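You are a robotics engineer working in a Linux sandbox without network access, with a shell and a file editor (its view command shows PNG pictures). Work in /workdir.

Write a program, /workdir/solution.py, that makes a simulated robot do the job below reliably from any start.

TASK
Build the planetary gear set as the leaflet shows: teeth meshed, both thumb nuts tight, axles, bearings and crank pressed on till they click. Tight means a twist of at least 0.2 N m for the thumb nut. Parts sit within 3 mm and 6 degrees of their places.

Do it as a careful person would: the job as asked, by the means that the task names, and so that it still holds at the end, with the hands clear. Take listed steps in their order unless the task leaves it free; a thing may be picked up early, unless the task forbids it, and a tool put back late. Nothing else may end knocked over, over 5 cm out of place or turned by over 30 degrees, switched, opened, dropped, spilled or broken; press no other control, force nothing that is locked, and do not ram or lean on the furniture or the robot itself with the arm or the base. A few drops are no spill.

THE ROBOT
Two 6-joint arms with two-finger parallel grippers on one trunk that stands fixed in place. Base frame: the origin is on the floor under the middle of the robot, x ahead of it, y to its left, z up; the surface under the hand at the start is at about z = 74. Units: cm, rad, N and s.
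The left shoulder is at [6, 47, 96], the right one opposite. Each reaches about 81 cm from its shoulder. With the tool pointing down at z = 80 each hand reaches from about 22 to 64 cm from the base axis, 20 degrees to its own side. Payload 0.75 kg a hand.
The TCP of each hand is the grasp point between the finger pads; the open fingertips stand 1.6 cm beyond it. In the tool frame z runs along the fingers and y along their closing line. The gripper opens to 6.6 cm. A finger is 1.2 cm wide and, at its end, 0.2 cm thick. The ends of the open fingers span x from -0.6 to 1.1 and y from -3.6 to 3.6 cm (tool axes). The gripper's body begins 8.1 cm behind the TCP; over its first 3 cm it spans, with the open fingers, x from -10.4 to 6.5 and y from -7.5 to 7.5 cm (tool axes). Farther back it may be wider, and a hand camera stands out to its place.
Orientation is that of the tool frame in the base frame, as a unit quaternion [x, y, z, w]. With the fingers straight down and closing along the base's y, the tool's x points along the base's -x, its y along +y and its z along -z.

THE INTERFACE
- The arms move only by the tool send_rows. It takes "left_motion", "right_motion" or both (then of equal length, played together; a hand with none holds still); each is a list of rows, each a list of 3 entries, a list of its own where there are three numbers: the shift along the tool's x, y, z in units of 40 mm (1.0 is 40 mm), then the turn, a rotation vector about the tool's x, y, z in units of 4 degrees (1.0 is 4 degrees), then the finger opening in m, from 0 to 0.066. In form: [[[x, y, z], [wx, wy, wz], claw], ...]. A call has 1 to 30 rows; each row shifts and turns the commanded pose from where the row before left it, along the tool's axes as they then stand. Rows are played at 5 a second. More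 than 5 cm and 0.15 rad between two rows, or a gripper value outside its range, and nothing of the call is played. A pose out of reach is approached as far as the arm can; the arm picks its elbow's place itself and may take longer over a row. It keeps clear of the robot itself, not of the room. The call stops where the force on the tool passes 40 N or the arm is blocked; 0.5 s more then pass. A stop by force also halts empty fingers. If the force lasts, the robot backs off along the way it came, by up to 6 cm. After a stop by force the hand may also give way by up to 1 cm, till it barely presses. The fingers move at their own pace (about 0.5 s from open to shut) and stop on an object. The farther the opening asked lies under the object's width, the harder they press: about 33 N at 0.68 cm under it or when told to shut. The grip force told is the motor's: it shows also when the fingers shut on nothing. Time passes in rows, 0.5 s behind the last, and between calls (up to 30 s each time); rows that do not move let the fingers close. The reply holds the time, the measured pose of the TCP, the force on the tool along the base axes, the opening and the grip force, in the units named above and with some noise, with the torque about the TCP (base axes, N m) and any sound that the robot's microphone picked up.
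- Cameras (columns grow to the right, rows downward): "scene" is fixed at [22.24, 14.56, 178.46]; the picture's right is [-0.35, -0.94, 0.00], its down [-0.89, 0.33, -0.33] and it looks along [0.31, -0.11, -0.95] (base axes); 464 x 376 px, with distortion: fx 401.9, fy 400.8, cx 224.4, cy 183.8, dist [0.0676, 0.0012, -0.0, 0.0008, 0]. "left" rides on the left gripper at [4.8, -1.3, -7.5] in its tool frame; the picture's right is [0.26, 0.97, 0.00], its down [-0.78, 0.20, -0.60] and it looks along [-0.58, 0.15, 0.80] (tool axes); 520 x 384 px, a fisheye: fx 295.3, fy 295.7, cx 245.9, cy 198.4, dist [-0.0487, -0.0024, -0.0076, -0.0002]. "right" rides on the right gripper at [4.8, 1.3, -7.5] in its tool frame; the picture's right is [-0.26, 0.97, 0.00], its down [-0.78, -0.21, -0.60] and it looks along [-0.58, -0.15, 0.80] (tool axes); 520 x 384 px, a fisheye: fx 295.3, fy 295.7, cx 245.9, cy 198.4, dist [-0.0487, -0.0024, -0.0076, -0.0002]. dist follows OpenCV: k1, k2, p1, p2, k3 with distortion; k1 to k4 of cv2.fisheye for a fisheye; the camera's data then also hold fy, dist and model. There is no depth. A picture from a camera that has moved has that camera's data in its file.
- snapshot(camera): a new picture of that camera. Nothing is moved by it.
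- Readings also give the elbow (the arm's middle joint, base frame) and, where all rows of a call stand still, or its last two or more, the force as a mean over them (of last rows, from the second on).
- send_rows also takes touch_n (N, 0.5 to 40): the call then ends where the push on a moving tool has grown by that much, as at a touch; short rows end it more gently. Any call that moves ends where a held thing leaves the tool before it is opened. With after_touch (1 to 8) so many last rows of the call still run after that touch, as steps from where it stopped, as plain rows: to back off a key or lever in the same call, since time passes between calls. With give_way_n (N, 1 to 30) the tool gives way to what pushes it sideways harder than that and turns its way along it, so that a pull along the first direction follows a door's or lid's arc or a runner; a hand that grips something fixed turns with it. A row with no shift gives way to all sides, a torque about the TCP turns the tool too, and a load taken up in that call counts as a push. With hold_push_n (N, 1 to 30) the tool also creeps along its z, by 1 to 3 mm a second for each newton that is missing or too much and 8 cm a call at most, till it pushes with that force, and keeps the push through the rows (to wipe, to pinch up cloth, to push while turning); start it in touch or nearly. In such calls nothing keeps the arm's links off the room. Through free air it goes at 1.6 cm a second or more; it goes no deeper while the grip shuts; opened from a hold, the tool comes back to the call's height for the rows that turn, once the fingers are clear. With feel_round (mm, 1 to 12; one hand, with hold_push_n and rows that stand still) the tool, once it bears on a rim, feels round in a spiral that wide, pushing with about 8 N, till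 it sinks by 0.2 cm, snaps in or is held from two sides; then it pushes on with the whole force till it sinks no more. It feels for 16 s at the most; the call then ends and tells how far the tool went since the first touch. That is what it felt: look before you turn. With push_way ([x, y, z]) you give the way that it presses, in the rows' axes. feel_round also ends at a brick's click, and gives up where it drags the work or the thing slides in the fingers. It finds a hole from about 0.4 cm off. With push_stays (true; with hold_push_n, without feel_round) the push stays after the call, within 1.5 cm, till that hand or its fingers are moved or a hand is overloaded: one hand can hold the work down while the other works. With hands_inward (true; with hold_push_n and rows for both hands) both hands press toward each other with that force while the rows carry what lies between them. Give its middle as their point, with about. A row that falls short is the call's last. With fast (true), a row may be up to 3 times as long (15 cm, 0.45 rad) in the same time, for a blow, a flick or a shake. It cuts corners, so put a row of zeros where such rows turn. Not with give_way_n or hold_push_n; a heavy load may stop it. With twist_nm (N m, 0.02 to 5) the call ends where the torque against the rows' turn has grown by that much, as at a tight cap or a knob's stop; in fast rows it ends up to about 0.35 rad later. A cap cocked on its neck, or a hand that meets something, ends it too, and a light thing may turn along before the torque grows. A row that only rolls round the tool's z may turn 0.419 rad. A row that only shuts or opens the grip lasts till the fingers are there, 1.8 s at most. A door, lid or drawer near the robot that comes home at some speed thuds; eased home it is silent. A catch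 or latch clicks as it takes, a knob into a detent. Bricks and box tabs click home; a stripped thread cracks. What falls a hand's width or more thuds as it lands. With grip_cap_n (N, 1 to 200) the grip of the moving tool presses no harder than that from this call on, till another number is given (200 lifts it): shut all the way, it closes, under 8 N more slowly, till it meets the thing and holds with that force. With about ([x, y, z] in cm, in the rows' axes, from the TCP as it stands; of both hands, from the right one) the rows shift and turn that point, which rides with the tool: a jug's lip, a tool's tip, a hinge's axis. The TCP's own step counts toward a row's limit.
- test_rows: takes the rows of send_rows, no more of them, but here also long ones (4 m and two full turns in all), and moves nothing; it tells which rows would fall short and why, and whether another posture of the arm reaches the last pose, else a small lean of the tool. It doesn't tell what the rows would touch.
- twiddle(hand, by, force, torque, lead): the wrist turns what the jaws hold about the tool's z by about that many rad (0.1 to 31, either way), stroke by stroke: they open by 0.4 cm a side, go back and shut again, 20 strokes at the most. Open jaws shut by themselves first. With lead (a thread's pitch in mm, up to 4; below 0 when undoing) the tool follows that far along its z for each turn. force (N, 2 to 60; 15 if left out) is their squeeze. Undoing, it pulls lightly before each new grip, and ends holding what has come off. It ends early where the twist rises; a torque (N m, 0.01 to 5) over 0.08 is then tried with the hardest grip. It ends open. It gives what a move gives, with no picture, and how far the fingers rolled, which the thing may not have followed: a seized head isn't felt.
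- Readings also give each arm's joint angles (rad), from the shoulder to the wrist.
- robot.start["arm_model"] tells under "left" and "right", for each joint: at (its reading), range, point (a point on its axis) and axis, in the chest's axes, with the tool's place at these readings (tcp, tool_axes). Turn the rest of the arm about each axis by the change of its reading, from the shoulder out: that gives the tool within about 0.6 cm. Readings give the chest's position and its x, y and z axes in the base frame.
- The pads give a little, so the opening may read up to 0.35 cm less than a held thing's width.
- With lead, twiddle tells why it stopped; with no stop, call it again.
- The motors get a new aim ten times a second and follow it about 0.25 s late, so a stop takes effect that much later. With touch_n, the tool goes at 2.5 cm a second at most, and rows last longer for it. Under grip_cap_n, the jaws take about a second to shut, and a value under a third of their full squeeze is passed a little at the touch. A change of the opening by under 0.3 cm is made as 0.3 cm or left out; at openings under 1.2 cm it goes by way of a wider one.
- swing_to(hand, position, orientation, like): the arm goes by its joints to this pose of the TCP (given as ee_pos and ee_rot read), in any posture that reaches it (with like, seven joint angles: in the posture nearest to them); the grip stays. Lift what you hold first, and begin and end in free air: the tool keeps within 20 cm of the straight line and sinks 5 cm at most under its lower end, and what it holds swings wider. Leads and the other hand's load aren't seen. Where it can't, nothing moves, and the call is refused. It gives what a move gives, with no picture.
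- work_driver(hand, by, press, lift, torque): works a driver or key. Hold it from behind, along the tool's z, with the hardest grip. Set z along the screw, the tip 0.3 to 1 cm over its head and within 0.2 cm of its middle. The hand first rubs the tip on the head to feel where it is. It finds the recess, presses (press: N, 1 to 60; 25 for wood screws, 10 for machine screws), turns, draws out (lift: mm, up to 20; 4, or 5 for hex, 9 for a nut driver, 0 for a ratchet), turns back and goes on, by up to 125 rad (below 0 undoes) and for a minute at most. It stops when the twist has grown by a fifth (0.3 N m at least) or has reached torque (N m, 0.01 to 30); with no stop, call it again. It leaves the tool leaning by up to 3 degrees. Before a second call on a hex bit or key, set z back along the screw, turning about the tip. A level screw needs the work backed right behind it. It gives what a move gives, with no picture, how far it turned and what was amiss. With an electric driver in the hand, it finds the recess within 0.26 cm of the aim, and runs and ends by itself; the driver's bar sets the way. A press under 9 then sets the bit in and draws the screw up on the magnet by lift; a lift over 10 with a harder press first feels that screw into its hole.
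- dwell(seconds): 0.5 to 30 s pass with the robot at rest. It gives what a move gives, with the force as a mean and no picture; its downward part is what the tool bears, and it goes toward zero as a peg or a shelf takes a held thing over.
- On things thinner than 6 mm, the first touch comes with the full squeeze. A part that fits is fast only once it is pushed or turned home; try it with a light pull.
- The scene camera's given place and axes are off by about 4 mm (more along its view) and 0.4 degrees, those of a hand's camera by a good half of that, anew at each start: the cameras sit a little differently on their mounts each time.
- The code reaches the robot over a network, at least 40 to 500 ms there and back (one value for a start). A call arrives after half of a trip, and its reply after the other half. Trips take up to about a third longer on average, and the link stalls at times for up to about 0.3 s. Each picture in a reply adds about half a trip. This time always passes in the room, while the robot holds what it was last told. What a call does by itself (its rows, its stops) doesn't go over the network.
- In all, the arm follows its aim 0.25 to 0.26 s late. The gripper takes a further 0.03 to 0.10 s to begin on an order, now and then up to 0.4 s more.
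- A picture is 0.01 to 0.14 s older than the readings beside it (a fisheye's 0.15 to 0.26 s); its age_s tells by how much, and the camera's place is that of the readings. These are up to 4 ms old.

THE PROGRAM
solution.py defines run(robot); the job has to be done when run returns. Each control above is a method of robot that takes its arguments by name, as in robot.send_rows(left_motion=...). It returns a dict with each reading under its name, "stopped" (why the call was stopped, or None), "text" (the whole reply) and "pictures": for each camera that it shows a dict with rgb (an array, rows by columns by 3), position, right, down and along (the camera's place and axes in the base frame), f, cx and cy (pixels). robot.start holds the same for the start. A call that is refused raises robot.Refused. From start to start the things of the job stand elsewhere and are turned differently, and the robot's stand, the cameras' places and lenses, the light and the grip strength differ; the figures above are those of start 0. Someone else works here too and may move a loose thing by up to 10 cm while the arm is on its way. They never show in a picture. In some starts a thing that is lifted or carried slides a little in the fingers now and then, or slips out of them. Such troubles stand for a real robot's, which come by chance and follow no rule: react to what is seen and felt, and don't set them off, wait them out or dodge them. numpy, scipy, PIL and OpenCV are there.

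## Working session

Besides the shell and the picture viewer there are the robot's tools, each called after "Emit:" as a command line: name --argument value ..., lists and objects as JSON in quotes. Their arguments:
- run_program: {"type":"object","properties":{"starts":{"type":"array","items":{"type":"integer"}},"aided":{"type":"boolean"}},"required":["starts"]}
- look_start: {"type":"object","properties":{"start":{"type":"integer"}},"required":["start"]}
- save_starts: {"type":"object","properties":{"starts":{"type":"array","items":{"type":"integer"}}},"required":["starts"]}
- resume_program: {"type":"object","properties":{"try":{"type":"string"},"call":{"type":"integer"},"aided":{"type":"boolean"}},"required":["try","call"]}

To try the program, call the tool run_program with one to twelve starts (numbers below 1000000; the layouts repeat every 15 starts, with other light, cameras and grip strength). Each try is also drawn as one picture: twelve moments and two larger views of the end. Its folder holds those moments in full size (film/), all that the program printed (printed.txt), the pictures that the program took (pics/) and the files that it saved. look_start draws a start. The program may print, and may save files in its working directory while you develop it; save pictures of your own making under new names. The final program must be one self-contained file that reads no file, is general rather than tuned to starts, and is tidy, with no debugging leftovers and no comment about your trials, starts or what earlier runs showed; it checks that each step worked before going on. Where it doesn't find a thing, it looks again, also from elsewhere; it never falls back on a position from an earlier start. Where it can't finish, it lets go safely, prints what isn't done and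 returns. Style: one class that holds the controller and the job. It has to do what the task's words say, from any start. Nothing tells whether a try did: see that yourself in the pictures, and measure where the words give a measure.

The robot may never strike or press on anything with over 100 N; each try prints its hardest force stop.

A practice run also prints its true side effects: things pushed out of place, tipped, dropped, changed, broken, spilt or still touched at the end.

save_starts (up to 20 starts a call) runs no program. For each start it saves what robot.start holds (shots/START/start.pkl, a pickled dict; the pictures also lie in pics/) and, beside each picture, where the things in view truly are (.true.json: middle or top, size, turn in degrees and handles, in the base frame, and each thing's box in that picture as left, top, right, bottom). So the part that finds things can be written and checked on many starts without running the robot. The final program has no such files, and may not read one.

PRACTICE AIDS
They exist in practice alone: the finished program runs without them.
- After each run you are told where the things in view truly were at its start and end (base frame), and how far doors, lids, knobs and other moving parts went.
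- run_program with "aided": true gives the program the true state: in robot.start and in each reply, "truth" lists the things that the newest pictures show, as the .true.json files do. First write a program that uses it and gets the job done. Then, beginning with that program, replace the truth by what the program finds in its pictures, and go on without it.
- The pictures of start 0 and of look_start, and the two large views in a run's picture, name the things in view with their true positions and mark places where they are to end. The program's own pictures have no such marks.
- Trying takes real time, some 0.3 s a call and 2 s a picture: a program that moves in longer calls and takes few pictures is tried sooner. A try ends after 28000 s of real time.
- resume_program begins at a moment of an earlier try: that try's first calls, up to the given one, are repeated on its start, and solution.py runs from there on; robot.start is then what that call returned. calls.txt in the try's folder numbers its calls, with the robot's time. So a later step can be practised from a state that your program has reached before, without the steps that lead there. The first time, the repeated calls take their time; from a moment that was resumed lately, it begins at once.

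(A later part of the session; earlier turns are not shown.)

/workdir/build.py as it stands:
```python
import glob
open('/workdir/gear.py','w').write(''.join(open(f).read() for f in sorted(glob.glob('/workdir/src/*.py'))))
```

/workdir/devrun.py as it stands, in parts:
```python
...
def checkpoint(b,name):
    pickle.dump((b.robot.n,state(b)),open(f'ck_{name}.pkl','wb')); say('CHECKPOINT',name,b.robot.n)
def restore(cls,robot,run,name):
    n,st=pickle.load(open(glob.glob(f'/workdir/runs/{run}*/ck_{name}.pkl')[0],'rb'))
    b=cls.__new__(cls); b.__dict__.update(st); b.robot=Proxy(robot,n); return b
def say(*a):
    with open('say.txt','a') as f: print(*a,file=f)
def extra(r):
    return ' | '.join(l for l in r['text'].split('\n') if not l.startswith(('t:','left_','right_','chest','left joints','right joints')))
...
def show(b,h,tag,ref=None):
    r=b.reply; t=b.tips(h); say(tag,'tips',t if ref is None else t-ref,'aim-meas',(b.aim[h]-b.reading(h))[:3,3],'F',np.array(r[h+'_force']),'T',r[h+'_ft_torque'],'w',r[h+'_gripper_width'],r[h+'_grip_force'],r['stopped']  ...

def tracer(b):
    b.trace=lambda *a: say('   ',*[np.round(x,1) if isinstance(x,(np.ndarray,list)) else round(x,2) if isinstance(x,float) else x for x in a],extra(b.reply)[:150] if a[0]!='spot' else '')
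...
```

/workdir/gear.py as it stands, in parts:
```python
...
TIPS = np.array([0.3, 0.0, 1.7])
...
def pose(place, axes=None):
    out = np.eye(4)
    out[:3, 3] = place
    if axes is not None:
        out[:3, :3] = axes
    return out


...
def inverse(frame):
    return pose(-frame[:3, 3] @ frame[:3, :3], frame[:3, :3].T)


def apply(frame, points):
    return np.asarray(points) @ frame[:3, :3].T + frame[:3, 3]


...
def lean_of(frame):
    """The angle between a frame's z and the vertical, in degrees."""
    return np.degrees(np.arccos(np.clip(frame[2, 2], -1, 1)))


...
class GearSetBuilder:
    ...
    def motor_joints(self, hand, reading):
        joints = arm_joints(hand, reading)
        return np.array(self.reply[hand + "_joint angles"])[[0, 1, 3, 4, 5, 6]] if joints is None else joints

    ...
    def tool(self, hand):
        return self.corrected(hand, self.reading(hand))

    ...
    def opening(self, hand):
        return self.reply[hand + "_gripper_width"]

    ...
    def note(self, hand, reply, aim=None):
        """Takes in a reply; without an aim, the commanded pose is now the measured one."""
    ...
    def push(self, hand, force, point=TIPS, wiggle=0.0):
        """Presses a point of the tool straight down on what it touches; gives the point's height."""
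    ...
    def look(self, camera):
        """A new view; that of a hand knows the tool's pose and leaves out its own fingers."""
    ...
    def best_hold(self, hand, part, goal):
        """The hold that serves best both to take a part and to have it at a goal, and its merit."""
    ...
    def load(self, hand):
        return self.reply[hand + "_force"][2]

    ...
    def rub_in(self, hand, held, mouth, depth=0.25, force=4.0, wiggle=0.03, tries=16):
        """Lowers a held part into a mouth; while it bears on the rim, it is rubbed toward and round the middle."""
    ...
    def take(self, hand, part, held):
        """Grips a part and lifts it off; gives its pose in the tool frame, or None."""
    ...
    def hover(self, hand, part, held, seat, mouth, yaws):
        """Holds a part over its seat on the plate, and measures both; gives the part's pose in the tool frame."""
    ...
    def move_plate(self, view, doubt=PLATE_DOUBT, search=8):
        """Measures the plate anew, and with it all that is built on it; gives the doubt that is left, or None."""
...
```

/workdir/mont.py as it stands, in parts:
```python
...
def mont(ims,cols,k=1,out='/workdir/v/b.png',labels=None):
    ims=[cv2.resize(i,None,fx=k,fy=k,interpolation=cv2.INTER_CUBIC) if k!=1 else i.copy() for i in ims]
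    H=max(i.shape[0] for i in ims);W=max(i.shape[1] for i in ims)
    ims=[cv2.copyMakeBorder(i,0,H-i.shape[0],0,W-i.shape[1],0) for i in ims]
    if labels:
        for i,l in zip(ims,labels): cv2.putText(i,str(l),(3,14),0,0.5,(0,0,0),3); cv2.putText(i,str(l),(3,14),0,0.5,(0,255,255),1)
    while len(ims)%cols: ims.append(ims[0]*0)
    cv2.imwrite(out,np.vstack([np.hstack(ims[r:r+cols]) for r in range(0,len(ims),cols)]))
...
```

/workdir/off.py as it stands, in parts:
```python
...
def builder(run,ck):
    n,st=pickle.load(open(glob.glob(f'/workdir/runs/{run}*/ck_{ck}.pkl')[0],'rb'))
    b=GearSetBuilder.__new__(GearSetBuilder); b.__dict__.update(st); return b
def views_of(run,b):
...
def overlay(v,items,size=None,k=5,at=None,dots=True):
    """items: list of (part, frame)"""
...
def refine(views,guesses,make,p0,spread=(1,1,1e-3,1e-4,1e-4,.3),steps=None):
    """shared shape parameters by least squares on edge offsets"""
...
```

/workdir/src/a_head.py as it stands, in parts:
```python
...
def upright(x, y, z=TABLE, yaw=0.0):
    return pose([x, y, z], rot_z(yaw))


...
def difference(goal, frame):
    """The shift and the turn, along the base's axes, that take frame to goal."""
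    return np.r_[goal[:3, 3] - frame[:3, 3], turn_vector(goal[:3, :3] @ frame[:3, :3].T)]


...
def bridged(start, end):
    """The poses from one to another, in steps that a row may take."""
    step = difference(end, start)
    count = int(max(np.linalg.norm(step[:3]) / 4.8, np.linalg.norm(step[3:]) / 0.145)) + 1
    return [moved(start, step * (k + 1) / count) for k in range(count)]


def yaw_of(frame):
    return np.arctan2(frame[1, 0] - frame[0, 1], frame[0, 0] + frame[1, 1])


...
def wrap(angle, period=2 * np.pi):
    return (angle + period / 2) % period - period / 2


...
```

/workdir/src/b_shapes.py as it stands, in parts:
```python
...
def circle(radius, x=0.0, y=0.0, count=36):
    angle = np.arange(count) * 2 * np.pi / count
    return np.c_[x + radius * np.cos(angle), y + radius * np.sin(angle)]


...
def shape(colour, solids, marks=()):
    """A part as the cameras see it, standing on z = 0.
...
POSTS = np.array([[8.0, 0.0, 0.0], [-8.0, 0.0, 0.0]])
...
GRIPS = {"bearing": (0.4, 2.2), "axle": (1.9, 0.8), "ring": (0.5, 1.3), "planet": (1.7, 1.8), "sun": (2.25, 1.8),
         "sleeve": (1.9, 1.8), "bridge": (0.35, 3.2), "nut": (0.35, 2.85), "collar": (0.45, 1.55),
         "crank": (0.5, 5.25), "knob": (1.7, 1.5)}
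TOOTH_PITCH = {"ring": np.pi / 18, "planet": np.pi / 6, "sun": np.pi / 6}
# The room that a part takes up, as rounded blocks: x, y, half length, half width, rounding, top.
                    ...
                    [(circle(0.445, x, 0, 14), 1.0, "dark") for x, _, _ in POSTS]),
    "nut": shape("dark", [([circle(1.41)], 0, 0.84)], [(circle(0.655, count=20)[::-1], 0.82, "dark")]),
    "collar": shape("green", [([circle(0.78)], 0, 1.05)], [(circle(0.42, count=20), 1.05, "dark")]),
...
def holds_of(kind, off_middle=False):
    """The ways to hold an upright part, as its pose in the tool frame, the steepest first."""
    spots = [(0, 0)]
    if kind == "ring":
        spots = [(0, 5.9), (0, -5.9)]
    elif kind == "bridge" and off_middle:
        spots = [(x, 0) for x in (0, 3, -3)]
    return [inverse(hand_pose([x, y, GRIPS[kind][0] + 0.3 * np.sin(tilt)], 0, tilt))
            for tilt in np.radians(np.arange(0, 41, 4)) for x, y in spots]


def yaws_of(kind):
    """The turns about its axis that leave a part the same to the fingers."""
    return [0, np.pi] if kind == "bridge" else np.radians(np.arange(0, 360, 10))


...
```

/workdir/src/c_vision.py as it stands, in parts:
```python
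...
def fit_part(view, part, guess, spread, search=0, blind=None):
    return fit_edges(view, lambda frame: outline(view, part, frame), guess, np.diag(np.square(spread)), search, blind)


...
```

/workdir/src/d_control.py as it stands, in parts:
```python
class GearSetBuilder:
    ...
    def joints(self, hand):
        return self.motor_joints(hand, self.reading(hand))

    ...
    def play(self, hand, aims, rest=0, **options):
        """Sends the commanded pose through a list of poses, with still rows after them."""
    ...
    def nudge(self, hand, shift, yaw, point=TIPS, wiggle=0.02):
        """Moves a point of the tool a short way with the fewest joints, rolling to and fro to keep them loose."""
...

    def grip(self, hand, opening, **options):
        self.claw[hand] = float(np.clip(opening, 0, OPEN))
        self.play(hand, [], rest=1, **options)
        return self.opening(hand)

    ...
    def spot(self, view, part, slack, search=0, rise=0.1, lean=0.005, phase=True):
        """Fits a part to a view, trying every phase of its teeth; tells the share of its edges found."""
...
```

View /workdir/v/b.png

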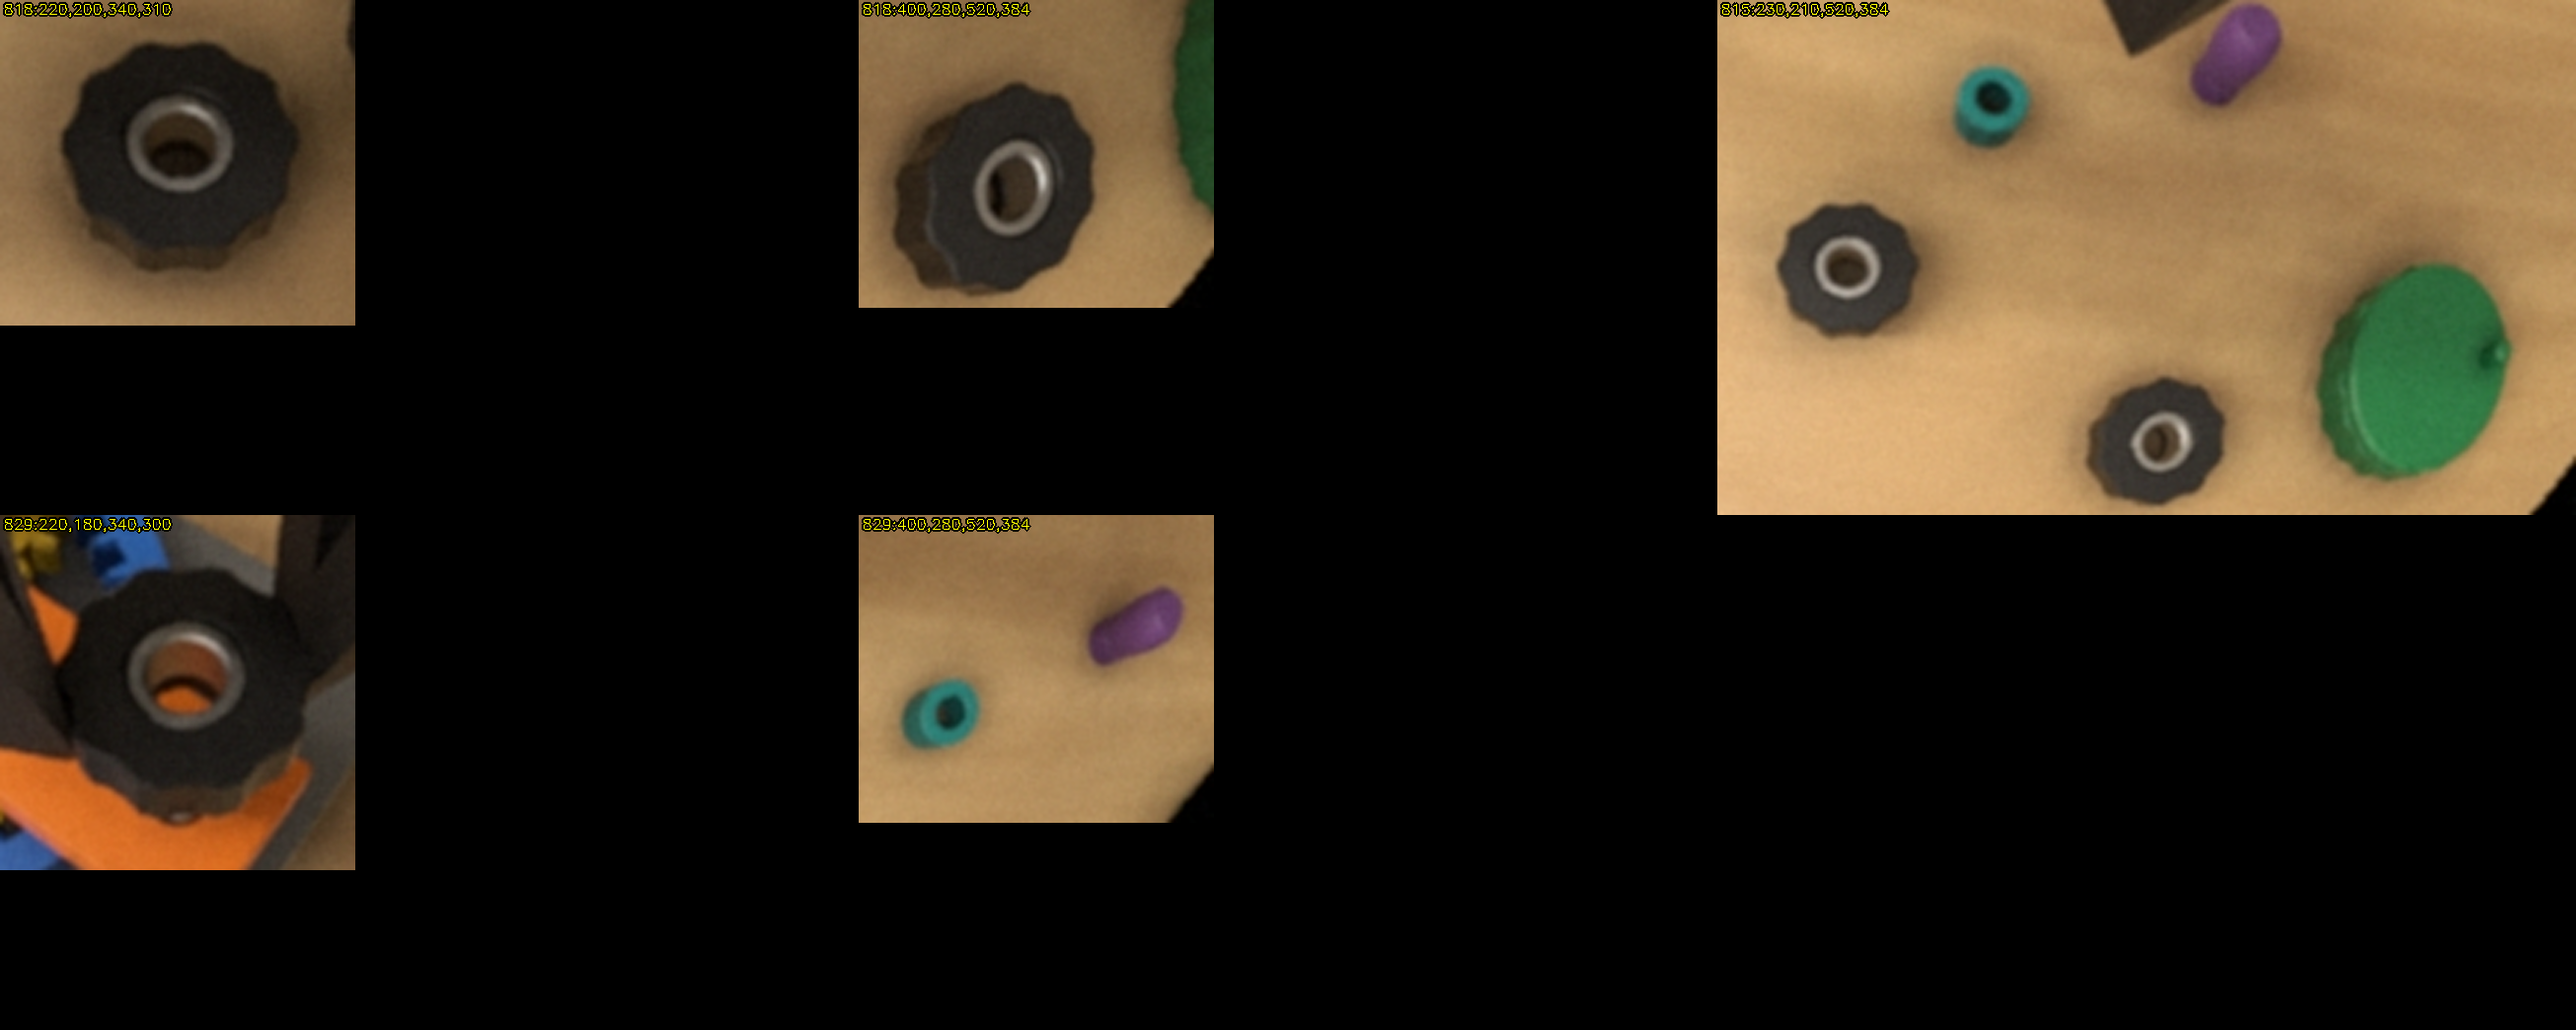

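```bash
cd /workdir && cat > nut.py <<'E'
from off import *
b=builder('026','bearing2'); V=views_of('026',b)
vs=[m() for m in V[-3:]]
def lobed(R,r,count=10):
    a=np.arange(count*5)*2*np.pi/(count*5)
    rad=np.tile([R,R-(R-r)*.55,r,r,R-(R-r)*.55],count)
    return np.c_[rad*np.cos(a),rad*np.sin(a)]
def make(p): return shape('dark',[([lobed(p[0],p[1])],p[2],p[3])],[(circle(p[4],count=20)[::-1],p[5],'dark')])
nuts=[p for p in b.parts if p.kind=='nut']
for top in (0.9,1.15,1.4):
  p0=[1.4,1.28,top-.9,top,.62,top]
  views=[vs[0],vs[0],vs[1],vs[1]]; gs=[]
  for v,n in zip(views,nuts*2):
    fits=[fit_part(v,make(p0),n.frame@upright(0,0,0,k*np.pi/20),[1,1,1e-3,1e-4,1e-4,.3],search=20) for k in range(4)]
    gs.append(max(fits,key=lambda f:f[1])[0])
  p,fr,rs=refine(views,gs,lambda q:make([q[0],q[1],q[2],top,q[3],q[4]]),[1.4,1.28,top-.9,.62,top])
  print(top,p,rs,[f[:2,3] for f in fr],[round(np.degrees(wrap(yaw_of(f),np.pi/5)),1) for f in fr])
  part=make([p[0],p[1],p[2],top,p[3],p[4]])
  print([fit_part(v,part,f,[1,1,1e-3,1e-4,1e-4,.3])[1:3] for v,f in zip(views,fr)])
mont([overlay(v,[(part,f)]) for v,f in zip(views,fr)],4)
E
python3 nut.py; grep -i -h "nut" runs/009_start0/printed.txt runs/0*/calls.txt | head -5; python3 - <<'E'
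import json,glob
for f in sorted(glob.glob('/workdir/shots/*/pics/*.true.json')):
    T=json.load(open(f))
    T=T if isinstance(T,list) else T.get('things',T)
    for t in T:
        if t['name'] in('thumb nut','crank','knob') or 'crank' in t['name'] or 'knob' in t['name']: print(f[15:],{k:v for k,v in t.items() if k!='box'})
E
```

```text
0.9 [ 1.46  1.38 -0.09  0.66  0.83] [0.29 0.24 0.82 0.66] [array([ 41.17, -30.04]), array([ 38.64, -37.28]), array([ 41.24, -30.11]), array([ 38.61, -37.58])] [np.float64(-0.9), np.float64(7.6), np.float64(-2.0), np.float64(8.0)]
[(np.float64(1.0), 82), (np.float64(1.0), 82), (np.float64(0.8902439024390244), 73), (np.float64(0.9318181818181818), 82)]
1.15 [1.44 1.36 0.17 0.65 1.08] [0.31 0.27 0.48 0.4 ] [array([ 41.11, -30.05]), array([ 38.61, -37.19]), array([ 41.13, -30.13]), array([ 38.56, -37.43])] [np.float64(-0.7), np.float64(7.5), np.float64(-1.8), np.float64(7.7)]
[(np.float64(1.0), 82), (np.float64(1.0), 82), (np.float64(0.926829268292683), 76), (np.float64(1.0), 88)]
1.4 [1.42 1.33 0.48 0.63 1.34] [0.31 0.26 0.29 0.2 ] [array([ 41.05, -30.07]), array([ 38.59, -37.1 ]), array([ 41.03, -30.15]), array([ 38.52, -37.27])] [np.float64(-1.0), np.float64(8.0), np.float64(-1.9), np.float64(7.9)]
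[(np.float64(1.0), 80), (np.float64(1.0), 85), (np.float64(0.925), 74), (np.float64(0.9882352941176471), 84)]
20/pics/000_left.true.json {'name': 'thumb nut', 'centre': [44.5, -21.6, 74.7], 'size': [2.7, 2.7, 1.4], 'yaw': -120.0, 'tilt': 0, 'foot_top_z': [74.0, 75.4]}
20/pics/000_left.true.json {'name': 'thumb nut', 'centre': [51.2, -27.3, 74.7], 'size': [2.7, 2.7, 1.4], 'yaw': -83.0, 'tilt': 0, 'foot_top_z': [74.0, 75.4]}
20/pics/000_right.true.json {'name': 'thumb nut', 'centre': [44.5, -21.6, 74.7], 'size': [2.7, 2.7, 1.4], 'yaw': -120.0, 'tilt': 0, 'foot_top_z': [74.0, 75.4]}
20/pics/000_right.true.json {'name': 'thumb nut', 'centre': [51.2, -27.3, 74.7], 'size': [2.7, 2.7, 1.4], 'yaw': -83.0, 'tilt': 0, 'foot_top_z': [74.0, 75.4]}
20/pics/000_scene.true.json {'name': 'thumb nut', 'centre': [44.5, -21.6, 74.7], 'size': [2.7, 2.7, 1.4], 'yaw': -120.0, 'tilt': 0, 'foot_top_z': [74.0, 75.4]}
20/pics/000_scene.true.json {'name': 'thumb nut', 'centre': [51.2, -27.3, 74.7], 'size': [2.7, 2.7, 1.4], 'yaw': -83.0, 'tilt': 0, 'foot_top_z': [74.0, 75.4]}
65/pics/000_left.true.json {'name': 'thumb nut', 'centre': [44.5, -21.6, 74.7], 'size': [2.7, 2.7, 1.4], 'yaw': -120.0, 'tilt': 0, 'foot_top_z': [74.0, 75.4]}
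65/pics/000_left.true.json {'name': 'thumb nut', 'centre': [51.2, -27.3, 74.7], 'size': [2.7, 2.7, 1.4], 'yaw': -83.0, 'tilt': 0, 'foot_top_z': [74.0, 75.4]}
65/pics/000_right.true.json {'name': 'thumb nut', 'centre': [44.5, -21.6, 74.7], 'size': [2.7, 2.7, 1.4], 'yaw': -120.0, 'tilt': 0, 'foot_top_z': [74.0, 75.4]}
65/pics/000_right.true.json {'name': 'thumb nut', 'centre': [51.2, -27.3, 74.7], 'size': [2.7, 2.7, 1.4], 'yaw': -83.0, 'tilt': 0, 'foot_top_z': [74.0, 75.4]}
65/pics/000_scene.true.json {'name': 'thumb nut', 'centre': [44.5, -21.6, 74.7], 'size': [2.7, 2.7, 1.4], 'yaw': -120.0, 'tilt': 0, 'foot_top_z': [74.0, 75.4]}
65/pics/000_scene.true.json {'name': 'thumb nut', 'centre': [51.2, -27.3, 74.7], 'size': [2.7, 2.7, 1.4], 'yaw': -83.0, 'tilt': 0, 'foot_top_z': [74.0, 75.4]}
```

View /workdir/v/b.png

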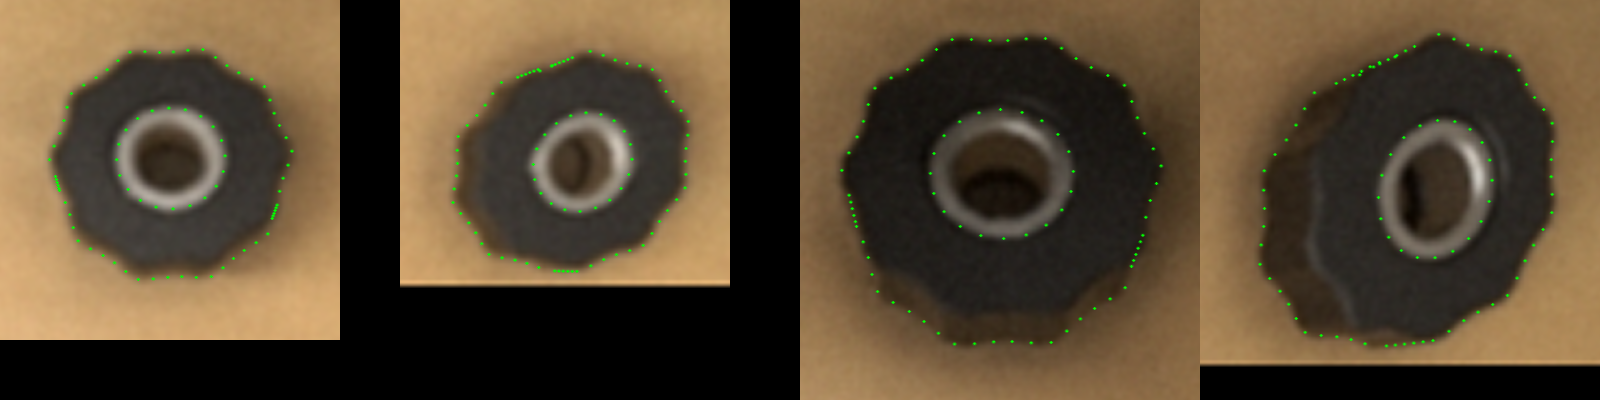

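```bash
cd /workdir && python3 - <<'E'
import re
s=open('src/b_shapes.py').read()
s=s.replace('''    "nut": shape("dark", [([circle(1.41)], 0, 0.84)], [(circle(0.655, count=20)[::-1], 0.82, "dark")]),''',
'''    "nut": shape("dark", [([circle(np.tile([1.41, 1.36, 1.32, 1.32, 1.36], 10), count=50)], 0.5, 1.4)],
                 [(circle(0.63, count=20)[::-1], 1.35, "dark")]),''')
s=s.replace('"nut": (0.35, 2.85)','"nut": (0.3, 2.75)')
s=s.replace('"sun": np.pi / 6}','"sun": np.pi / 6, "nut": np.pi / 5}')
s=s.replace('''    elif kind == "bridge" and off_middle:''','''    elif kind == "nut":
        spots = [(-TIPS[0], 0)]
    elif kind == "bridge" and off_middle:''')
open('src/b_shapes.py','w').write(s)
E
python3 build.py; cat > solution.py <<'E'
import sys; sys.path.insert(0,'/workdir')
from gear import *
from devrun import *
def run(robot):
    b=restore(GearSetBuilder,robot,'026','bearing2'); tracer(b); of=lambda k:[p for p in b.parts if p.kind==k and not p.built]
    h='right'; p=of('nut')[0]; k=0
    seat=pose(POSTS[k]+[0,0,6.2]); held,merit=b.best_hold(h,p,b.plate.frame@seat); say('nut',merit,lean_of(held))
    held=b.take(h,p,held); held=b.hover(h,p,held,seat,7.8,yaws_of(p.kind)); pt=held[:3,3]; say(pt)
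    yaw=yaw_of(inverse(b.plate.frame)@p.frame); at=lambda z:b.plate.frame@upright(*POSTS[k][:2],z,yaw)
    say(b.rub_in(h,held,at(7.8),depth=.3,tries=7)); b.look(h)
    b.push(h,4,pt); say('foot',apply(inverse(b.plate.frame)@b.tool(h),pt)); b.held=held; checkpoint(b,'nuton')
    for i in range(2):
        r=b.robot.twiddle(hand=h,by=6.3,force=15,lead=1.25); b.note(h,r); b.claw[h]=b.opening(h); show(b,h,'tw'); say('foot',apply(inverse(b.plate.frame)@b.tool(h),pt),r['t'],[k for k in r if not k.startswith(('left','right','chest'))]); b.look(h)
    b.look('scene')
E
```

```text
(no output)
```

Emit:
resume_program --try "026_start2" --call 740

```text
start 2: the program ran to its end; ended at 1521 s after 32 calls; force stops 0; side effects: pg bridge is still touched; pg nut0 is still touched; picture: runs/027_start2/film.png
truly, at the start (base frame, cm): gear set base middle [50.0, -13.8, 77.9], turned -110.0 degrees; planet gear middle [37.4, 21.2, 75.3], turned -95.0 degrees; planet gear middle [45.0, 30.6, 75.3], turned -100.0 degrees; planet gear middle [47.0, 20.1, 75.3], turned -78.0 degrees; planet gear middle [52.9, 29.1, 75.3], turned -85.0 degrees; ring gear middle [49.7, 7.8, 74.7], turned -100.0 degrees; sun gear middle [61.5, -37.0, 78.5], turned -102.0 degrees; bridge bar middle [64.1, 15.4, 74.5], turned -81.0 degrees; spacer sleeve middle [63.4, -18.9, 75.7], turned -90.0 degrees; spacer sleeve middle [52.9, -38.1, 75.7], turned -95.0 degrees; shaft collar middle [46.3, -31.9, 74.5], turned -112.0 degrees; planet axle middle [66.3, -36.5, 76.3], turned -102.0 degrees; planet axle middle [65.4, -40.6, 76.3], turned -102.0 degrees; planet axle middle [64.6, -44.7, 76.3], turned -102.0 degrees; planet axle middle [63.8, -48.8, 76.3], turned -102.0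 degrees; ball bearing middle [60.3, -42.9, 76.5], turned -102.0 degrees
truly, at the end (base frame, cm): gear set base middle [49.6, -14.0, 77.9], turned -111.0 degrees; planet gear middle [50.9, -10.6, 77.2], turned -158.0 degrees; planet gear middle [53.0, -15.3, 77.2], turned -97.0 degrees; planet gear middle [46.2, -12.7, 77.2], turned -129.0 degrees; ring gear middle [49.6, -14.0, 76.5], turned -106.0 degrees; sun gear middle [49.6, -14.0, 79.0], turned -121.0 degrees; bridge bar middle [49.5, -14.0, 79.7], turned 69.0 degrees; spacer sleeve middle [52.4, -6.6, 77.5], turned -76.0 degrees; shaft collar middle [46.3, -31.9, 74.5], turned -112.0 degrees; planet axle middle [53.0, -15.3, 76.7], turned -30.0 degrees; planet axle middle [50.9, -10.7, 76.7], turned -62.0 degrees; thumb nut middle [46.7, -21.5, 81.5], turned -82.0 degrees; ball bearing middle [49.5, -14.0, 80.0], turned -64.0 degrees; thumb nut middle [39.4, -36.9, 74.7], turned -104.0 degrees; crank wheel middle [41.4, -43.7, 75.2], turned -84.0 degrees; crank grip middle [48.5, -37.4, 75.4], turned -75.0 degrees
```

```bash
cd /workdir && cat runs/027_start2/say.txt; python3 mont.py 027 4 0.8 :
```

```text
nut 7.973528065901057 180.0
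    spot nut 1.0 85 [-3.7 -1.   1. ] [ 0.1 -0.1 -1.5] 
    spot nut 0.96 81 [-0.2 -0.9 -0. ] [-0.   0.1 -0.3] 
    gripped [ 0.2  0.4 -0.1] 2.58 
    spot plate 0.81 80 [ 0.1 -0.5  1.5] [ 0.7 -0.5 -0.6] [0.2 0.2 0.5] 
    spot nut 0.89 49 [ 0.1 -0.4  0.1] [ 0.1 -0.2  0.4] 
[ 0.04 -0.04  1.98]
    rub [-1.2  0.3  3.2] [-1.1  0.8  0.4] [-2.5 -1.6  0.3] 
    rub [-0.9 -0.4  0.2] [-1.3  0.9 -0.3] [-1.9 -0.8  0.4] 
    rub [-0.5 -0.4 -1.9] [-1.1  0.8 -0.1] [-2.1 -1.8  0.8] 
    rub [ 0.9 -0.3 -4.5] [-1.1  0.6  0.3] [-1.1 -1.3  0.8] 
True
foot [ 8.07 -0.01  6.9 ]
CHECKPOINT nuton 765
tw tips [ 46.91 -21.18  79.94] aim-meas [0. 0. 0.] F [ 1.8  1.7 -0.3] T [-0.08, 0.06, 0.03] w 6.55 0.1  fingers rolled: 5.777 | strokes: 4
foot [ 7.87 -0.13  5.67] 1483.1 ['stopped', 'text', 't', 'fingers rolled', 'strokes', 'pictures']
tw tips [ 46.59 -20.86  80.34] aim-meas [0. 0. 0.] F [0.1 0.8 0.9] T [-0.03, -0.02, -0.03] w 2.38 12.9 the grip shut on nothing fingers rolled: 0.0 | strokes: 0 | stopped: the grip shut on nothing
foot [ 7.18 -0.33  6.04] 1517.1 ['stopped', 'text', 't', 'fingers rolled', 'strokes', 'pictures']
8
```

View /workdir/v/b.png

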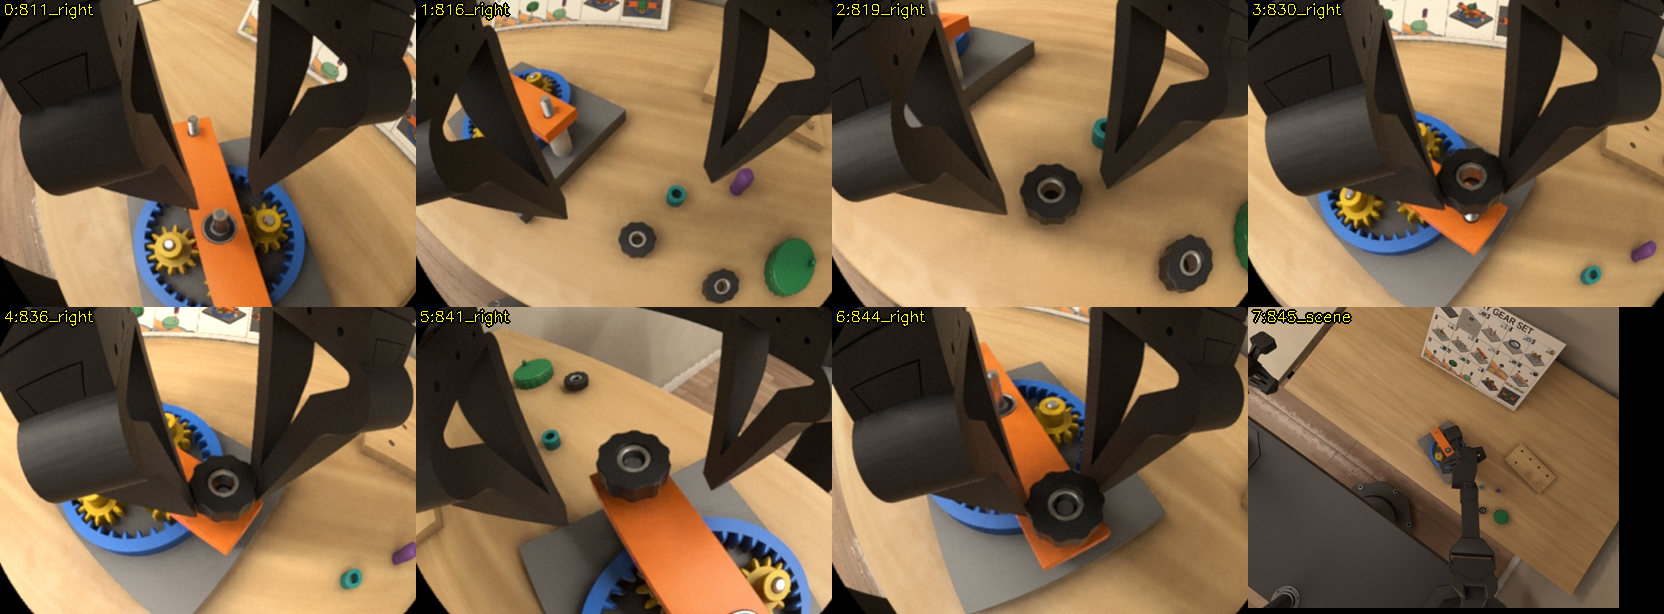

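```bash
cd /workdir && python3 - <<'E'
s=open('src/a_head.py').read()
s=s.replace('''    step = difference(end, start)
    count = int(max(np.linalg.norm(step[:3]) / 4.8, np.linalg.norm(step[3:]) / 0.145)) + 1''','''    step = difference(end, start)
    only_rolls = np.allclose(start[:3, 2:], end[:3, 2:], rtol=0, atol=1e-9)
    count = int(max(np.linalg.norm(step[:3]) / 4.8, np.linalg.norm(step[3:]) / (0.41 if only_rolls else 0.145))) + 1''')
open('src/a_head.py','w').write(s)
s=open('src/d_control.py').read()
s=s.replace('''    def grip(self, hand, opening''','''    def roll(self, hand, angle, pace=0.4, **options):
        """Turns the tool about its own axis, by pace rad a row at the most."""
        angles = np.linspace(0, angle, int(abs(angle) / pace) + 2)[1:]
        return self.play(hand, [self.aim[hand] @ upright(0, 0, 0, part) for part in angles], **options)

    def grip(self, hand, opening''')
open('src/d_control.py','w').write(s)
E
python3 build.py; cat > solution.py <<'E'
import sys; sys.path.insert(0,'/workdir')
from gear import *
from devrun import *
def run(robot):
    b=restore(GearSetBuilder,robot,'027','nuton'); tracer(b); of=lambda k:[p for p in b.parts if p.kind==k and not p.built]
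    h='right'; p=of('nut')[0]; k=0; held=b.held; pt=np.array([0,0,held[2,3]]); post=lambda z:apply(b.plate.frame,POSTS[k]+[0,0,z])
    def st(tag):
        r=b.reply; say(tag,'foot',apply(inverse(b.plate.frame)@b.tool(h),pt),'q6',round(b.joints(h)[5],2),'F',r[h+'_force'],'T',r[h+'_ft_torque'],'w',r[h+'_gripper_width'],r['stopped'] or '',extra(r)[:200])
    turned=0
    for i in range(11):
        q=b.joints(h)[5]; r=b.roll(h,2.4-q,pace=.3,twist_nm=.15); turned+=b.joints(h)[5]-q; st('turn %d %.1f'%(i,turned))
        if r['stopped']: break
        if i==0: b.push(h,0,pt)
        b.grip(h,3.8); b.roll(h,-4.8); st('back')
        for _ in range(2):
            miss=post(max(6.9-.02*turned,6.3))-apply(b.tool(h),pt)
            if np.hypot(*miss[:2])>.12 or abs(miss[2])>.2: b.nudge(h,miss,0,pt); st('nudge')
        if i%3==0: v=b.look(h); b.move_plate(v); p.frame=upright(*post(6.9-.02*turned)); b.spot(v,p,.05,3,rise=.4); say('nut',(inverse(b.plate.frame)@p.frame)[:3,3])
        b.grip(h,0); st('shut')
    checkpoint(b,'nutdown'); b.look(h)
E
```

```text
(no output)
```

Emit:
resume_program --try "027_start2" --call 765

```text
start 2: the program ran to its end; ended at 1540 s after 54 calls; force stops 0; side effects: pg nut0 is still touched; picture: runs/028_start2/film.png
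truly, at the start (base frame, cm): gear set base middle [50.0, -13.8, 77.9], turned -110.0 degrees; planet gear middle [37.4, 21.2, 75.3], turned -95.0 degrees; planet gear middle [45.0, 30.6, 75.3], turned -100.0 degrees; planet gear middle [47.0, 20.1, 75.3], turned -78.0 degrees; planet gear middle [52.9, 29.1, 75.3], turned -85.0 degrees; ring gear middle [49.7, 7.8, 74.7], turned -100.0 degrees; sun gear middle [61.5, -37.0, 78.5], turned -102.0 degrees; bridge bar middle [64.1, 15.4, 74.5], turned -81.0 degrees; spacer sleeve middle [63.4, -18.9, 75.7], turned -90.0 degrees; spacer sleeve middle [52.9, -38.1, 75.7], turned -95.0 degrees; shaft collar middle [46.3, -31.9, 74.5], turned -112.0 degrees; planet axle middle [66.3, -36.5, 76.3], turned -102.0 degrees; planet axle middle [65.4, -40.6, 76.3], turned -102.0 degrees; planet axle middle [64.6, -44.7, 76.3], turned -102.0 degrees; planet axle middle [63.8, -48.8, 76.3], turned -102.0 degrees; ball bearing middle [60.3, -42.9, 76.5], turned -102.0 degrees
truly, at the end (base frame, cm): gear set base middle [49.8, -14.0, 77.9], turned -112.0 degrees; planet gear middle [51.1, -10.6, 77.2], turned -159.0 degrees; planet gear middle [53.1, -15.3, 77.2], turned -98.0 degrees; planet gear middle [46.4, -12.7, 77.2], turned -130.0 degrees; ring gear middle [49.8, -13.9, 76.5], turned -107.0 degrees; sun gear middle [49.8, -14.0, 79.0], turned -122.0 degrees; bridge bar middle [49.8, -14.0, 79.7], turned 69.0 degrees; spacer sleeve middle [52.8, -6.5, 77.5], turned -77.0 degrees; shaft collar middle [46.3, -31.9, 74.5], turned -112.0 degrees; planet axle middle [53.1, -15.3, 76.7], turned -31.0 degrees; thumb nut middle [46.8, -21.4, 80.9], turned -118.0 degrees; ball bearing middle [49.8, -14.0, 80.0], turned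 -65.0 degrees; thumb nut middle [39.4, -36.9, 74.7], turned -104.0 degrees; crank wheel middle [41.4, -43.7, 75.2], turned -84.0 degrees; crank grip middle [48.5, -37.4, 75.4], turned -75.0 degrees; axle holder middle [62.3, -42.3, 75.3], turned -101.0 degrees
```

```bash
cd /workdir && cat runs/028_start2/say.txt; python3 mont.py 028 4 0.8 :
```

```text
turn 0 2.4 foot [ 8.29 -0.09  6.86] q6 2.39 F [-2.2, -3.6, 6.5] T [0.05, 0.21, 0.04] w 2.58  
back foot [ 8.32 -0.09  6.89] q6 -2.41 F [-0.1, -0.6, -0.5] T [-0.01, 0.03, 0.01] w 3.78  
nudge foot [8.05 0.04 6.68] q6 -2.41 F [-2.3, -1.1, -0.1] T [-0.02, 0.03, 0.0] w 3.78  
    spot plate 0.67 132 [-2.7 -0.7  0.7] [-1.   0.   0.3] [0.2 0.2 0.2] 
    spot nut 0.82 66 [ 0.1  0.4 -1.2] [0.1 0.1 6.2] 
nut [ 7.96 -0.01  6.73]
shut foot [8.02 0.3  6.44] q6 -2.41 F [-1.7, -0.7, 4.0] T [-0.02, 0.03, -0.03] w 2.58  
turn 1 7.2 foot [7.86 0.2  6.33] q6 2.4 F [1.5, 0.9, 1.5] T [0.05, 0.39, 0.02] w 2.58  
back foot [7.94 0.23 6.31] q6 -2.39 F [-0.9, -0.3, 0.1] T [0.02, -0.11, -0.02] w 3.78  
nudge foot [ 8.08 -0.    6.71] q6 -2.39 F [2.0, 0.3, -2.1] T [0.02, -0.09, 0.02] w 3.78  
shut foot [ 8.14 -0.1   6.76] q6 -2.39 F [0.6, -0.5, -0.6] T [0.09, -0.07, -0.02] w 2.62  
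turn 2 12.0 foot [8.31 0.13 6.77] q6 2.4 F [1.5, -0.3, 0.1] T [0.14, 0.19, 0.0] w 2.62  
back foot [ 7.98 -0.1   6.89] q6 -2.39 F [2.6, 1.6, -0.8] T [-0.05, 0.12, -0.01] w 3.82  
nudge foot [7.82 0.04 6.75] q6 -2.39 F [-2.4, -1.0, 1.5] T [0.04, -0.04, -0.02] w 3.82  
nudge foot [ 8.14 -0.13  6.6 ] q6 -2.39 F [-0.9, 0.2, 0.8] T [-0.08, 0.09, 0.0] w 3.82  
shut foot [ 8.14 -0.12  6.59] q6 -2.39 F [-1.9, -0.4, 2.0] T [-0.05, 0.06, 0.03] w 2.62  
turn 3 16.8 foot [ 8.48 -0.03  6.5 ] q6 2.39 F [-4.3, -2.8, 3.3] T [0.1, 0.23, 0.05] w 2.62  
back foot [8.23 0.03 6.49] q6 -2.39 F [0.4, 0.8, 0.7] T [-0.02, 0.09, -0.01] w 3.82  
nudge foot [8.06 0.08 6.48] q6 -2.39 F [-2.0, -2.0, 0.7] T [0.05, -0.05, 0.0] w 3.82  
    spot plate 0.72 147 [-0.6 -0.6 -0.7] [-0.3 -0.  -0.7] [0.1 0.2 0.2] 
    spot nut 0.8 64 [-0.3 -0.4 -1.1] [ 0.1 -0.  12.8] 
nut [ 8.04 -0.02  6.45]
shut foot [8.04 0.29 6.51] q6 -2.39 F [-3.3, -1.8, 2.4] T [-0.02, -0.04, 0.01] w 2.58  
turn 4 21.6 foot [7.89 0.24 6.41] q6 2.4 F [1.7, -0.5, 0.4] T [0.12, 0.36, 0.04] w 2.56  
back foot [7.88 0.22 6.39] q6 -2.39 F [-0.7, -1.0, 0.1] T [-0.01, 0.03, -0.05] w 3.76  
nudge foot [ 8.08 -0.09  6.36] q6 -2.39 F [-3.3, -2.5, 1.3] T [0.1, -0.08, 0.02] w 3.76  
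nudge foot [ 7.81 -0.08  6.42] q6 -2.39 F [1.8, 2.0, -1.7] T [-0.05, 0.06, 0.04] w 3.76  
shut foot [ 7.9  -0.01  6.46] q6 -2.39 F [3.0, 1.3, -0.2] T [0.0, 0.04, 0.09] w 2.56  
turn 5 26.4 foot [8.12 0.23 6.51] q6 2.4 F [-0.4, -0.8, -0.5] T [0.04, 0.04, 0.06] w 2.56  
back foot [7.69 0.02 6.65] q6 -2.39 F [3.8, 2.8, -1.5] T [-0.06, 0.12, 0.03] w 3.76  
nudge foot [7.95 0.18 6.63] q6 -2.39 F [-0.7, 0.3, 1.4] T [-0.01, -0.04, -0.01] w 3.76  
nudge foot [ 8.25 -0.18  6.18] q6 -2.39 F [-4.0, -2.5, -0.3] T [0.07, -0.11, 0.0] w 3.76  
shut foot [ 8.14 -0.2   6.18] q6 -2.39 F [-2.3, -2.4, 0.7] T [0.18, -0.09, -0.02] w 2.56  
turn 6 31.1 foot [ 8.65 -0.02  6.05] q6 2.39 F [-4.5, -4.4, 10.4] T [0.01, 0.16, 0.1] w 2.56  
back foot [ 8.18 -0.18  6.04] q6 -2.39 F [-0.5, -0.7, -0.6] T [0.02, 0.0, 0.01] w 3.76  
nudge foot [7.99 0.04 6.18] q6 -2.39 F [2.1, 1.0, -2.7] T [-0.06, 0.08, 0.0] w 3.76  
    spot plate 0.72 139 [-1.  -0.7  0. ] [ 0.4  0.2 -0.8] [0.2 0.2 0.2] 
    spot nut 0.81 65 [-0.   0.3 -0.4] [-0.  -0.  17.3] 
nut [ 7.98 -0.01  6.24]
shut foot [7.91 0.34 6.32] q6 -2.38 F [0.0, -0.8, 0.7] T [0.06, 0.1, -0.01] w 2.56  
turn 7 35.9 foot [7.64 0.15 6.37] q6 2.39 F [1.8, 1.7, -0.7] T [0.1, 0.18, 0.03] w 2.55  
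back foot [7.64 0.3  6.49] q6 -2.39 F [1.2, 0.7, -1.7] T [0.02, 0.02, 0.01] w 3.86  
nudge foot [7.88 0.02 6.5 ] q6 -2.39 F [-1.6, -1.0, 0.3] T [0.03, -0.04, 0.01] w 3.86  
nudge foot [ 8.11 -0.12  6.24] q6 -2.4 F [-3.7, -2.3, 0.5] T [0.06, -0.14, -0.02] w 3.86  
shut foot [ 8.07 -0.13  6.24] q6 -2.4 F [-4.2, -2.7, 1.1] T [0.13, -0.06, 0.0] w 2.6  
turn 8 38.0 foot [7.95 0.02 6.21] q6 -0.29 F [-0.8, -0.6, -0.3] T [-0.24, -0.19, -0.26] w 2.56 stopped in row 9 (right hand): the torque grew by the amount asked; the commanded pose is now the measured one stopped in row 9 (right hand): the torque grew by the amount asked; the commanded pose is now the measured one
CHECKPOINT nutdown 817
4
```

```bash
cd /workdir; cat > solution.py <<'E'
import sys; sys.path.insert(0,'/workdir')
from gear import *
from devrun import *
def run(robot):
    b=restore(GearSetBuilder,robot,'028','nutdown'); tracer(b); of=lambda k:[p for p in b.parts if p.kind==k and not p.built]
    h='right'; p=of('nut')[0]; k=0; held=b.held; pt=np.array([0,0,held[2,3]]); post=lambda z:apply(b.plate.frame,POSTS[k]+[0,0,z])
    def st(tag):
        r=b.reply; say(tag,'foot',apply(inverse(b.plate.frame)@b.tool(h),pt),'q6',round(b.joints(h)[5],3),'aim',round(b.motor_joints(h,b.aim[h])[5],3),'F',r[h+'_force'],'T',r[h+'_ft_torque'],'w',r[h+'_gripper_width'],r['stopped'] or '',r.get('heard',''))
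    b.play(h,[],rest=3); st('rest'); v=b.look(h); b.move_plate(v); say(np.degrees(yaw_of(b.plate.frame)))
    b.push(h,12,pt); st('pushed')
    for i in range(14):
        b.roll(h,.03,rest=2); st('roll')
        if i%4==3: v=b.look(h); b.move_plate(v); say(np.degrees(yaw_of(b.plate.frame)))
        if b.reply[h+'_ft_torque'][2]<-.6: break
    b.grip(h,3.8); st('open');v=b.look(h); b.move_plate(v); say(np.degrees(yaw_of(b.plate.frame)))
E
```

```text
(no output)
```

Emit:
resume_program --try "028_start2" --call 817

```text
start 2: the program ran to its end; ended at 1575 s after 27 calls; force stops 0; side effects: pg bridge is still touched; picture: runs/029_start2/film.png
truly, at the start (base frame, cm): gear set base middle [50.0, -13.8, 77.9], turned -110.0 degrees; planet gear middle [37.4, 21.2, 75.3], turned -95.0 degrees; planet gear middle [45.0, 30.6, 75.3], turned -100.0 degrees; planet gear middle [47.0, 20.1, 75.3], turned -78.0 degrees; planet gear middle [52.9, 29.1, 75.3], turned -85.0 degrees; ring gear middle [49.7, 7.8, 74.7], turned -100.0 degrees; sun gear middle [61.5, -37.0, 78.5], turned -102.0 degrees; bridge bar middle [64.1, 15.4, 74.5], turned -81.0 degrees; spacer sleeve middle [63.4, -18.9, 75.7], turned -90.0 degrees; spacer sleeve middle [52.9, -38.1, 75.7], turned -95.0 degrees; shaft collar middle [46.3, -31.9, 74.5], turned -112.0 degrees; planet axle middle [66.3, -36.5, 76.3], turned -102.0 degrees; planet axle middle [65.4, -40.6, 76.3], turned -102.0 degrees; planet axle middle [64.6, -44.7, 76.3], turned -102.0 degrees; planet axle middle [63.8, -48.8, 76.3], turned -102.0 degrees; ball bearing middle [60.3, -42.9, 76.5], turned -102.0 degrees
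truly, at the end (base frame, cm): gear set base middle [49.8, -14.0, 77.9], turned -112.0 degrees; planet gear middle [51.1, -10.6, 77.2], turned -159.0 degrees; planet gear middle [53.2, -15.3, 77.2], turned -98.0 degrees; planet gear middle [46.4, -12.6, 77.2], turned -130.0 degrees; ring gear middle [49.8, -13.9, 76.5], turned -107.0 degrees; sun gear middle [49.8, -14.0, 79.0], turned -122.0 degrees; bridge bar middle [49.8, -14.0, 79.7], turned 68.0 degrees; spacer sleeve middle [52.8, -6.5, 77.5], turned -77.0 degrees; shaft collar middle [46.3, -31.9, 74.5], turned -112.0 degrees; planet axle middle [53.2, -15.3, 76.7], turned -31.0 degrees; thumb nut middle [46.8, -21.4, 80.9], turned -131.0 degrees; ball bearing middle [49.8, -14.0, 80.0], turned -65.0 degrees; thumb nut middle [39.4, -36.9, 74.7], turned -104.0 degrees; crank wheel middle [41.4, -43.7, 75.2], turned -84.0 degrees; crank grip middle [48.5, -37.4, 75.4], turned -75.0 degrees; axle holder middle [62.3, -42.3, 75.3], turned -101.0 degrees
```

```bash
cd /workdir && cat runs/029_start2/say.txt
```

```text
rest foot [7.96 0.01 6.2 ] q6 -0.301 aim -0.292 F [-1.7, 0.1, 2.1] T [0.01, 0.09, -0.21] w 2.56  
    spot plate 0.7 92 [ 0.7 -0.5 -0.3] [ 0.2  0.2 -0.7] [0.1 0.1 0.2] 
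-112.43215002972423
pushed foot [7.91 0.03 6.21] q6 -0.31 aim -0.305 F [-2.8, -1.1, 16.8] T [-0.24, 0.28, -0.16] w 2.56  
roll foot [7.91 0.02 6.21] q6 -0.314 aim -0.275 F [-5.7, -3.4, 15.0] T [-0.04, -0.04, 0.05] w 2.56  
roll foot [7.91 0.03 6.21] q6 -0.308 aim -0.245 F [-4.7, -4.2, 15.4] T [-0.07, 0.04, 0.27] w 2.56  
roll foot [7.91 0.04 6.21] q6 -0.279 aim -0.215 F [-2.9, -3.3, 13.6] T [-0.01, 0.08, 0.27] w 2.56  
roll foot [7.91 0.04 6.21] q6 -0.251 aim -0.185 F [-4.2, -2.8, 13.5] T [-0.2, 0.09, 0.28] w 2.56  
    spot plate 0.73 91 [ 1.3  1.3 -0.9] [ 0.1  0.5 -0.4] [0.1 0.1 0.2] 
-112.84366732142186
roll foot [ 8.06 -0.02  6.3 ] q6 -0.224 aim -0.155 F [-2.5, -2.4, 16.5] T [-0.18, 0.16, 0.35] w 2.56  
roll foot [ 8.05 -0.01  6.3 ] q6 -0.2 aim -0.125 F [-1.3, -2.0, 14.2] T [-0.19, 0.16, 0.34] w 2.56  
roll foot [ 8.05 -0.01  6.3 ] q6 -0.175 aim -0.095 F [-0.2, -2.4, 13.9] T [-0.04, 0.17, 0.37] w 2.56  
roll foot [8.05 0.01 6.29] q6 -0.147 aim -0.065 F [-1.2, -2.3, 14.6] T [-0.27, 0.15, 0.45] w 2.56  
    spot plate 0.79 88 [ 0.  -0.3 -0.2] [-0.2  0.1  0. ] [0.1 0.1 0.2] 
-112.79692482317613
roll foot [8.05 0.   6.28] q6 -0.115 aim -0.035 F [0.8, -1.9, 14.4] T [-0.15, 0.26, 0.45] w 2.56  
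roll foot [8.04 0.02 6.27] q6 -0.086 aim -0.005 F [-1.2, -1.8, 13.9] T [-0.18, 0.23, 0.47] w 2.56  
roll foot [8.06 0.01 6.28] q6 -0.066 aim 0.025 F [-2.4, -2.7, 11.7] T [-0.11, -0.05, 0.53] w 2.56  
roll foot [8.06 0.02 6.25] q6 -0.031 aim 0.055 F [-0.5, -1.6, 13.8] T [-0.17, 0.26, 0.46] w 2.58  
    spot plate 0.69 63 [-0.3 -0.7  0.3] [-0.1 -0.2  0. ] [0.1 0.2 0.3] 
-112.77088165765049
roll foot [7.99 0.02 6.21] q6 -0.01 aim 0.085 F [-1.9, -2.0, 11.7] T [0.08, 0.04, 0.56] w 2.58  
roll foot [7.98 0.06 6.2 ] q6 0.023 aim 0.115 F [0.5, -2.2, 13.5] T [-0.17, 0.22, 0.52] w 2.58  
open foot [8.05 0.02 5.96] q6 0.072 aim 0.115 F [-2.0, -1.6, 11.9] T [0.14, 0.19, 0.09] w 3.76  
    spot plate 0.84 83 [-0.4 -0.5  1. ] [ 0.1 -0.1  0.1] [0.1 0.1 0.2] 
-112.71138700300094
```

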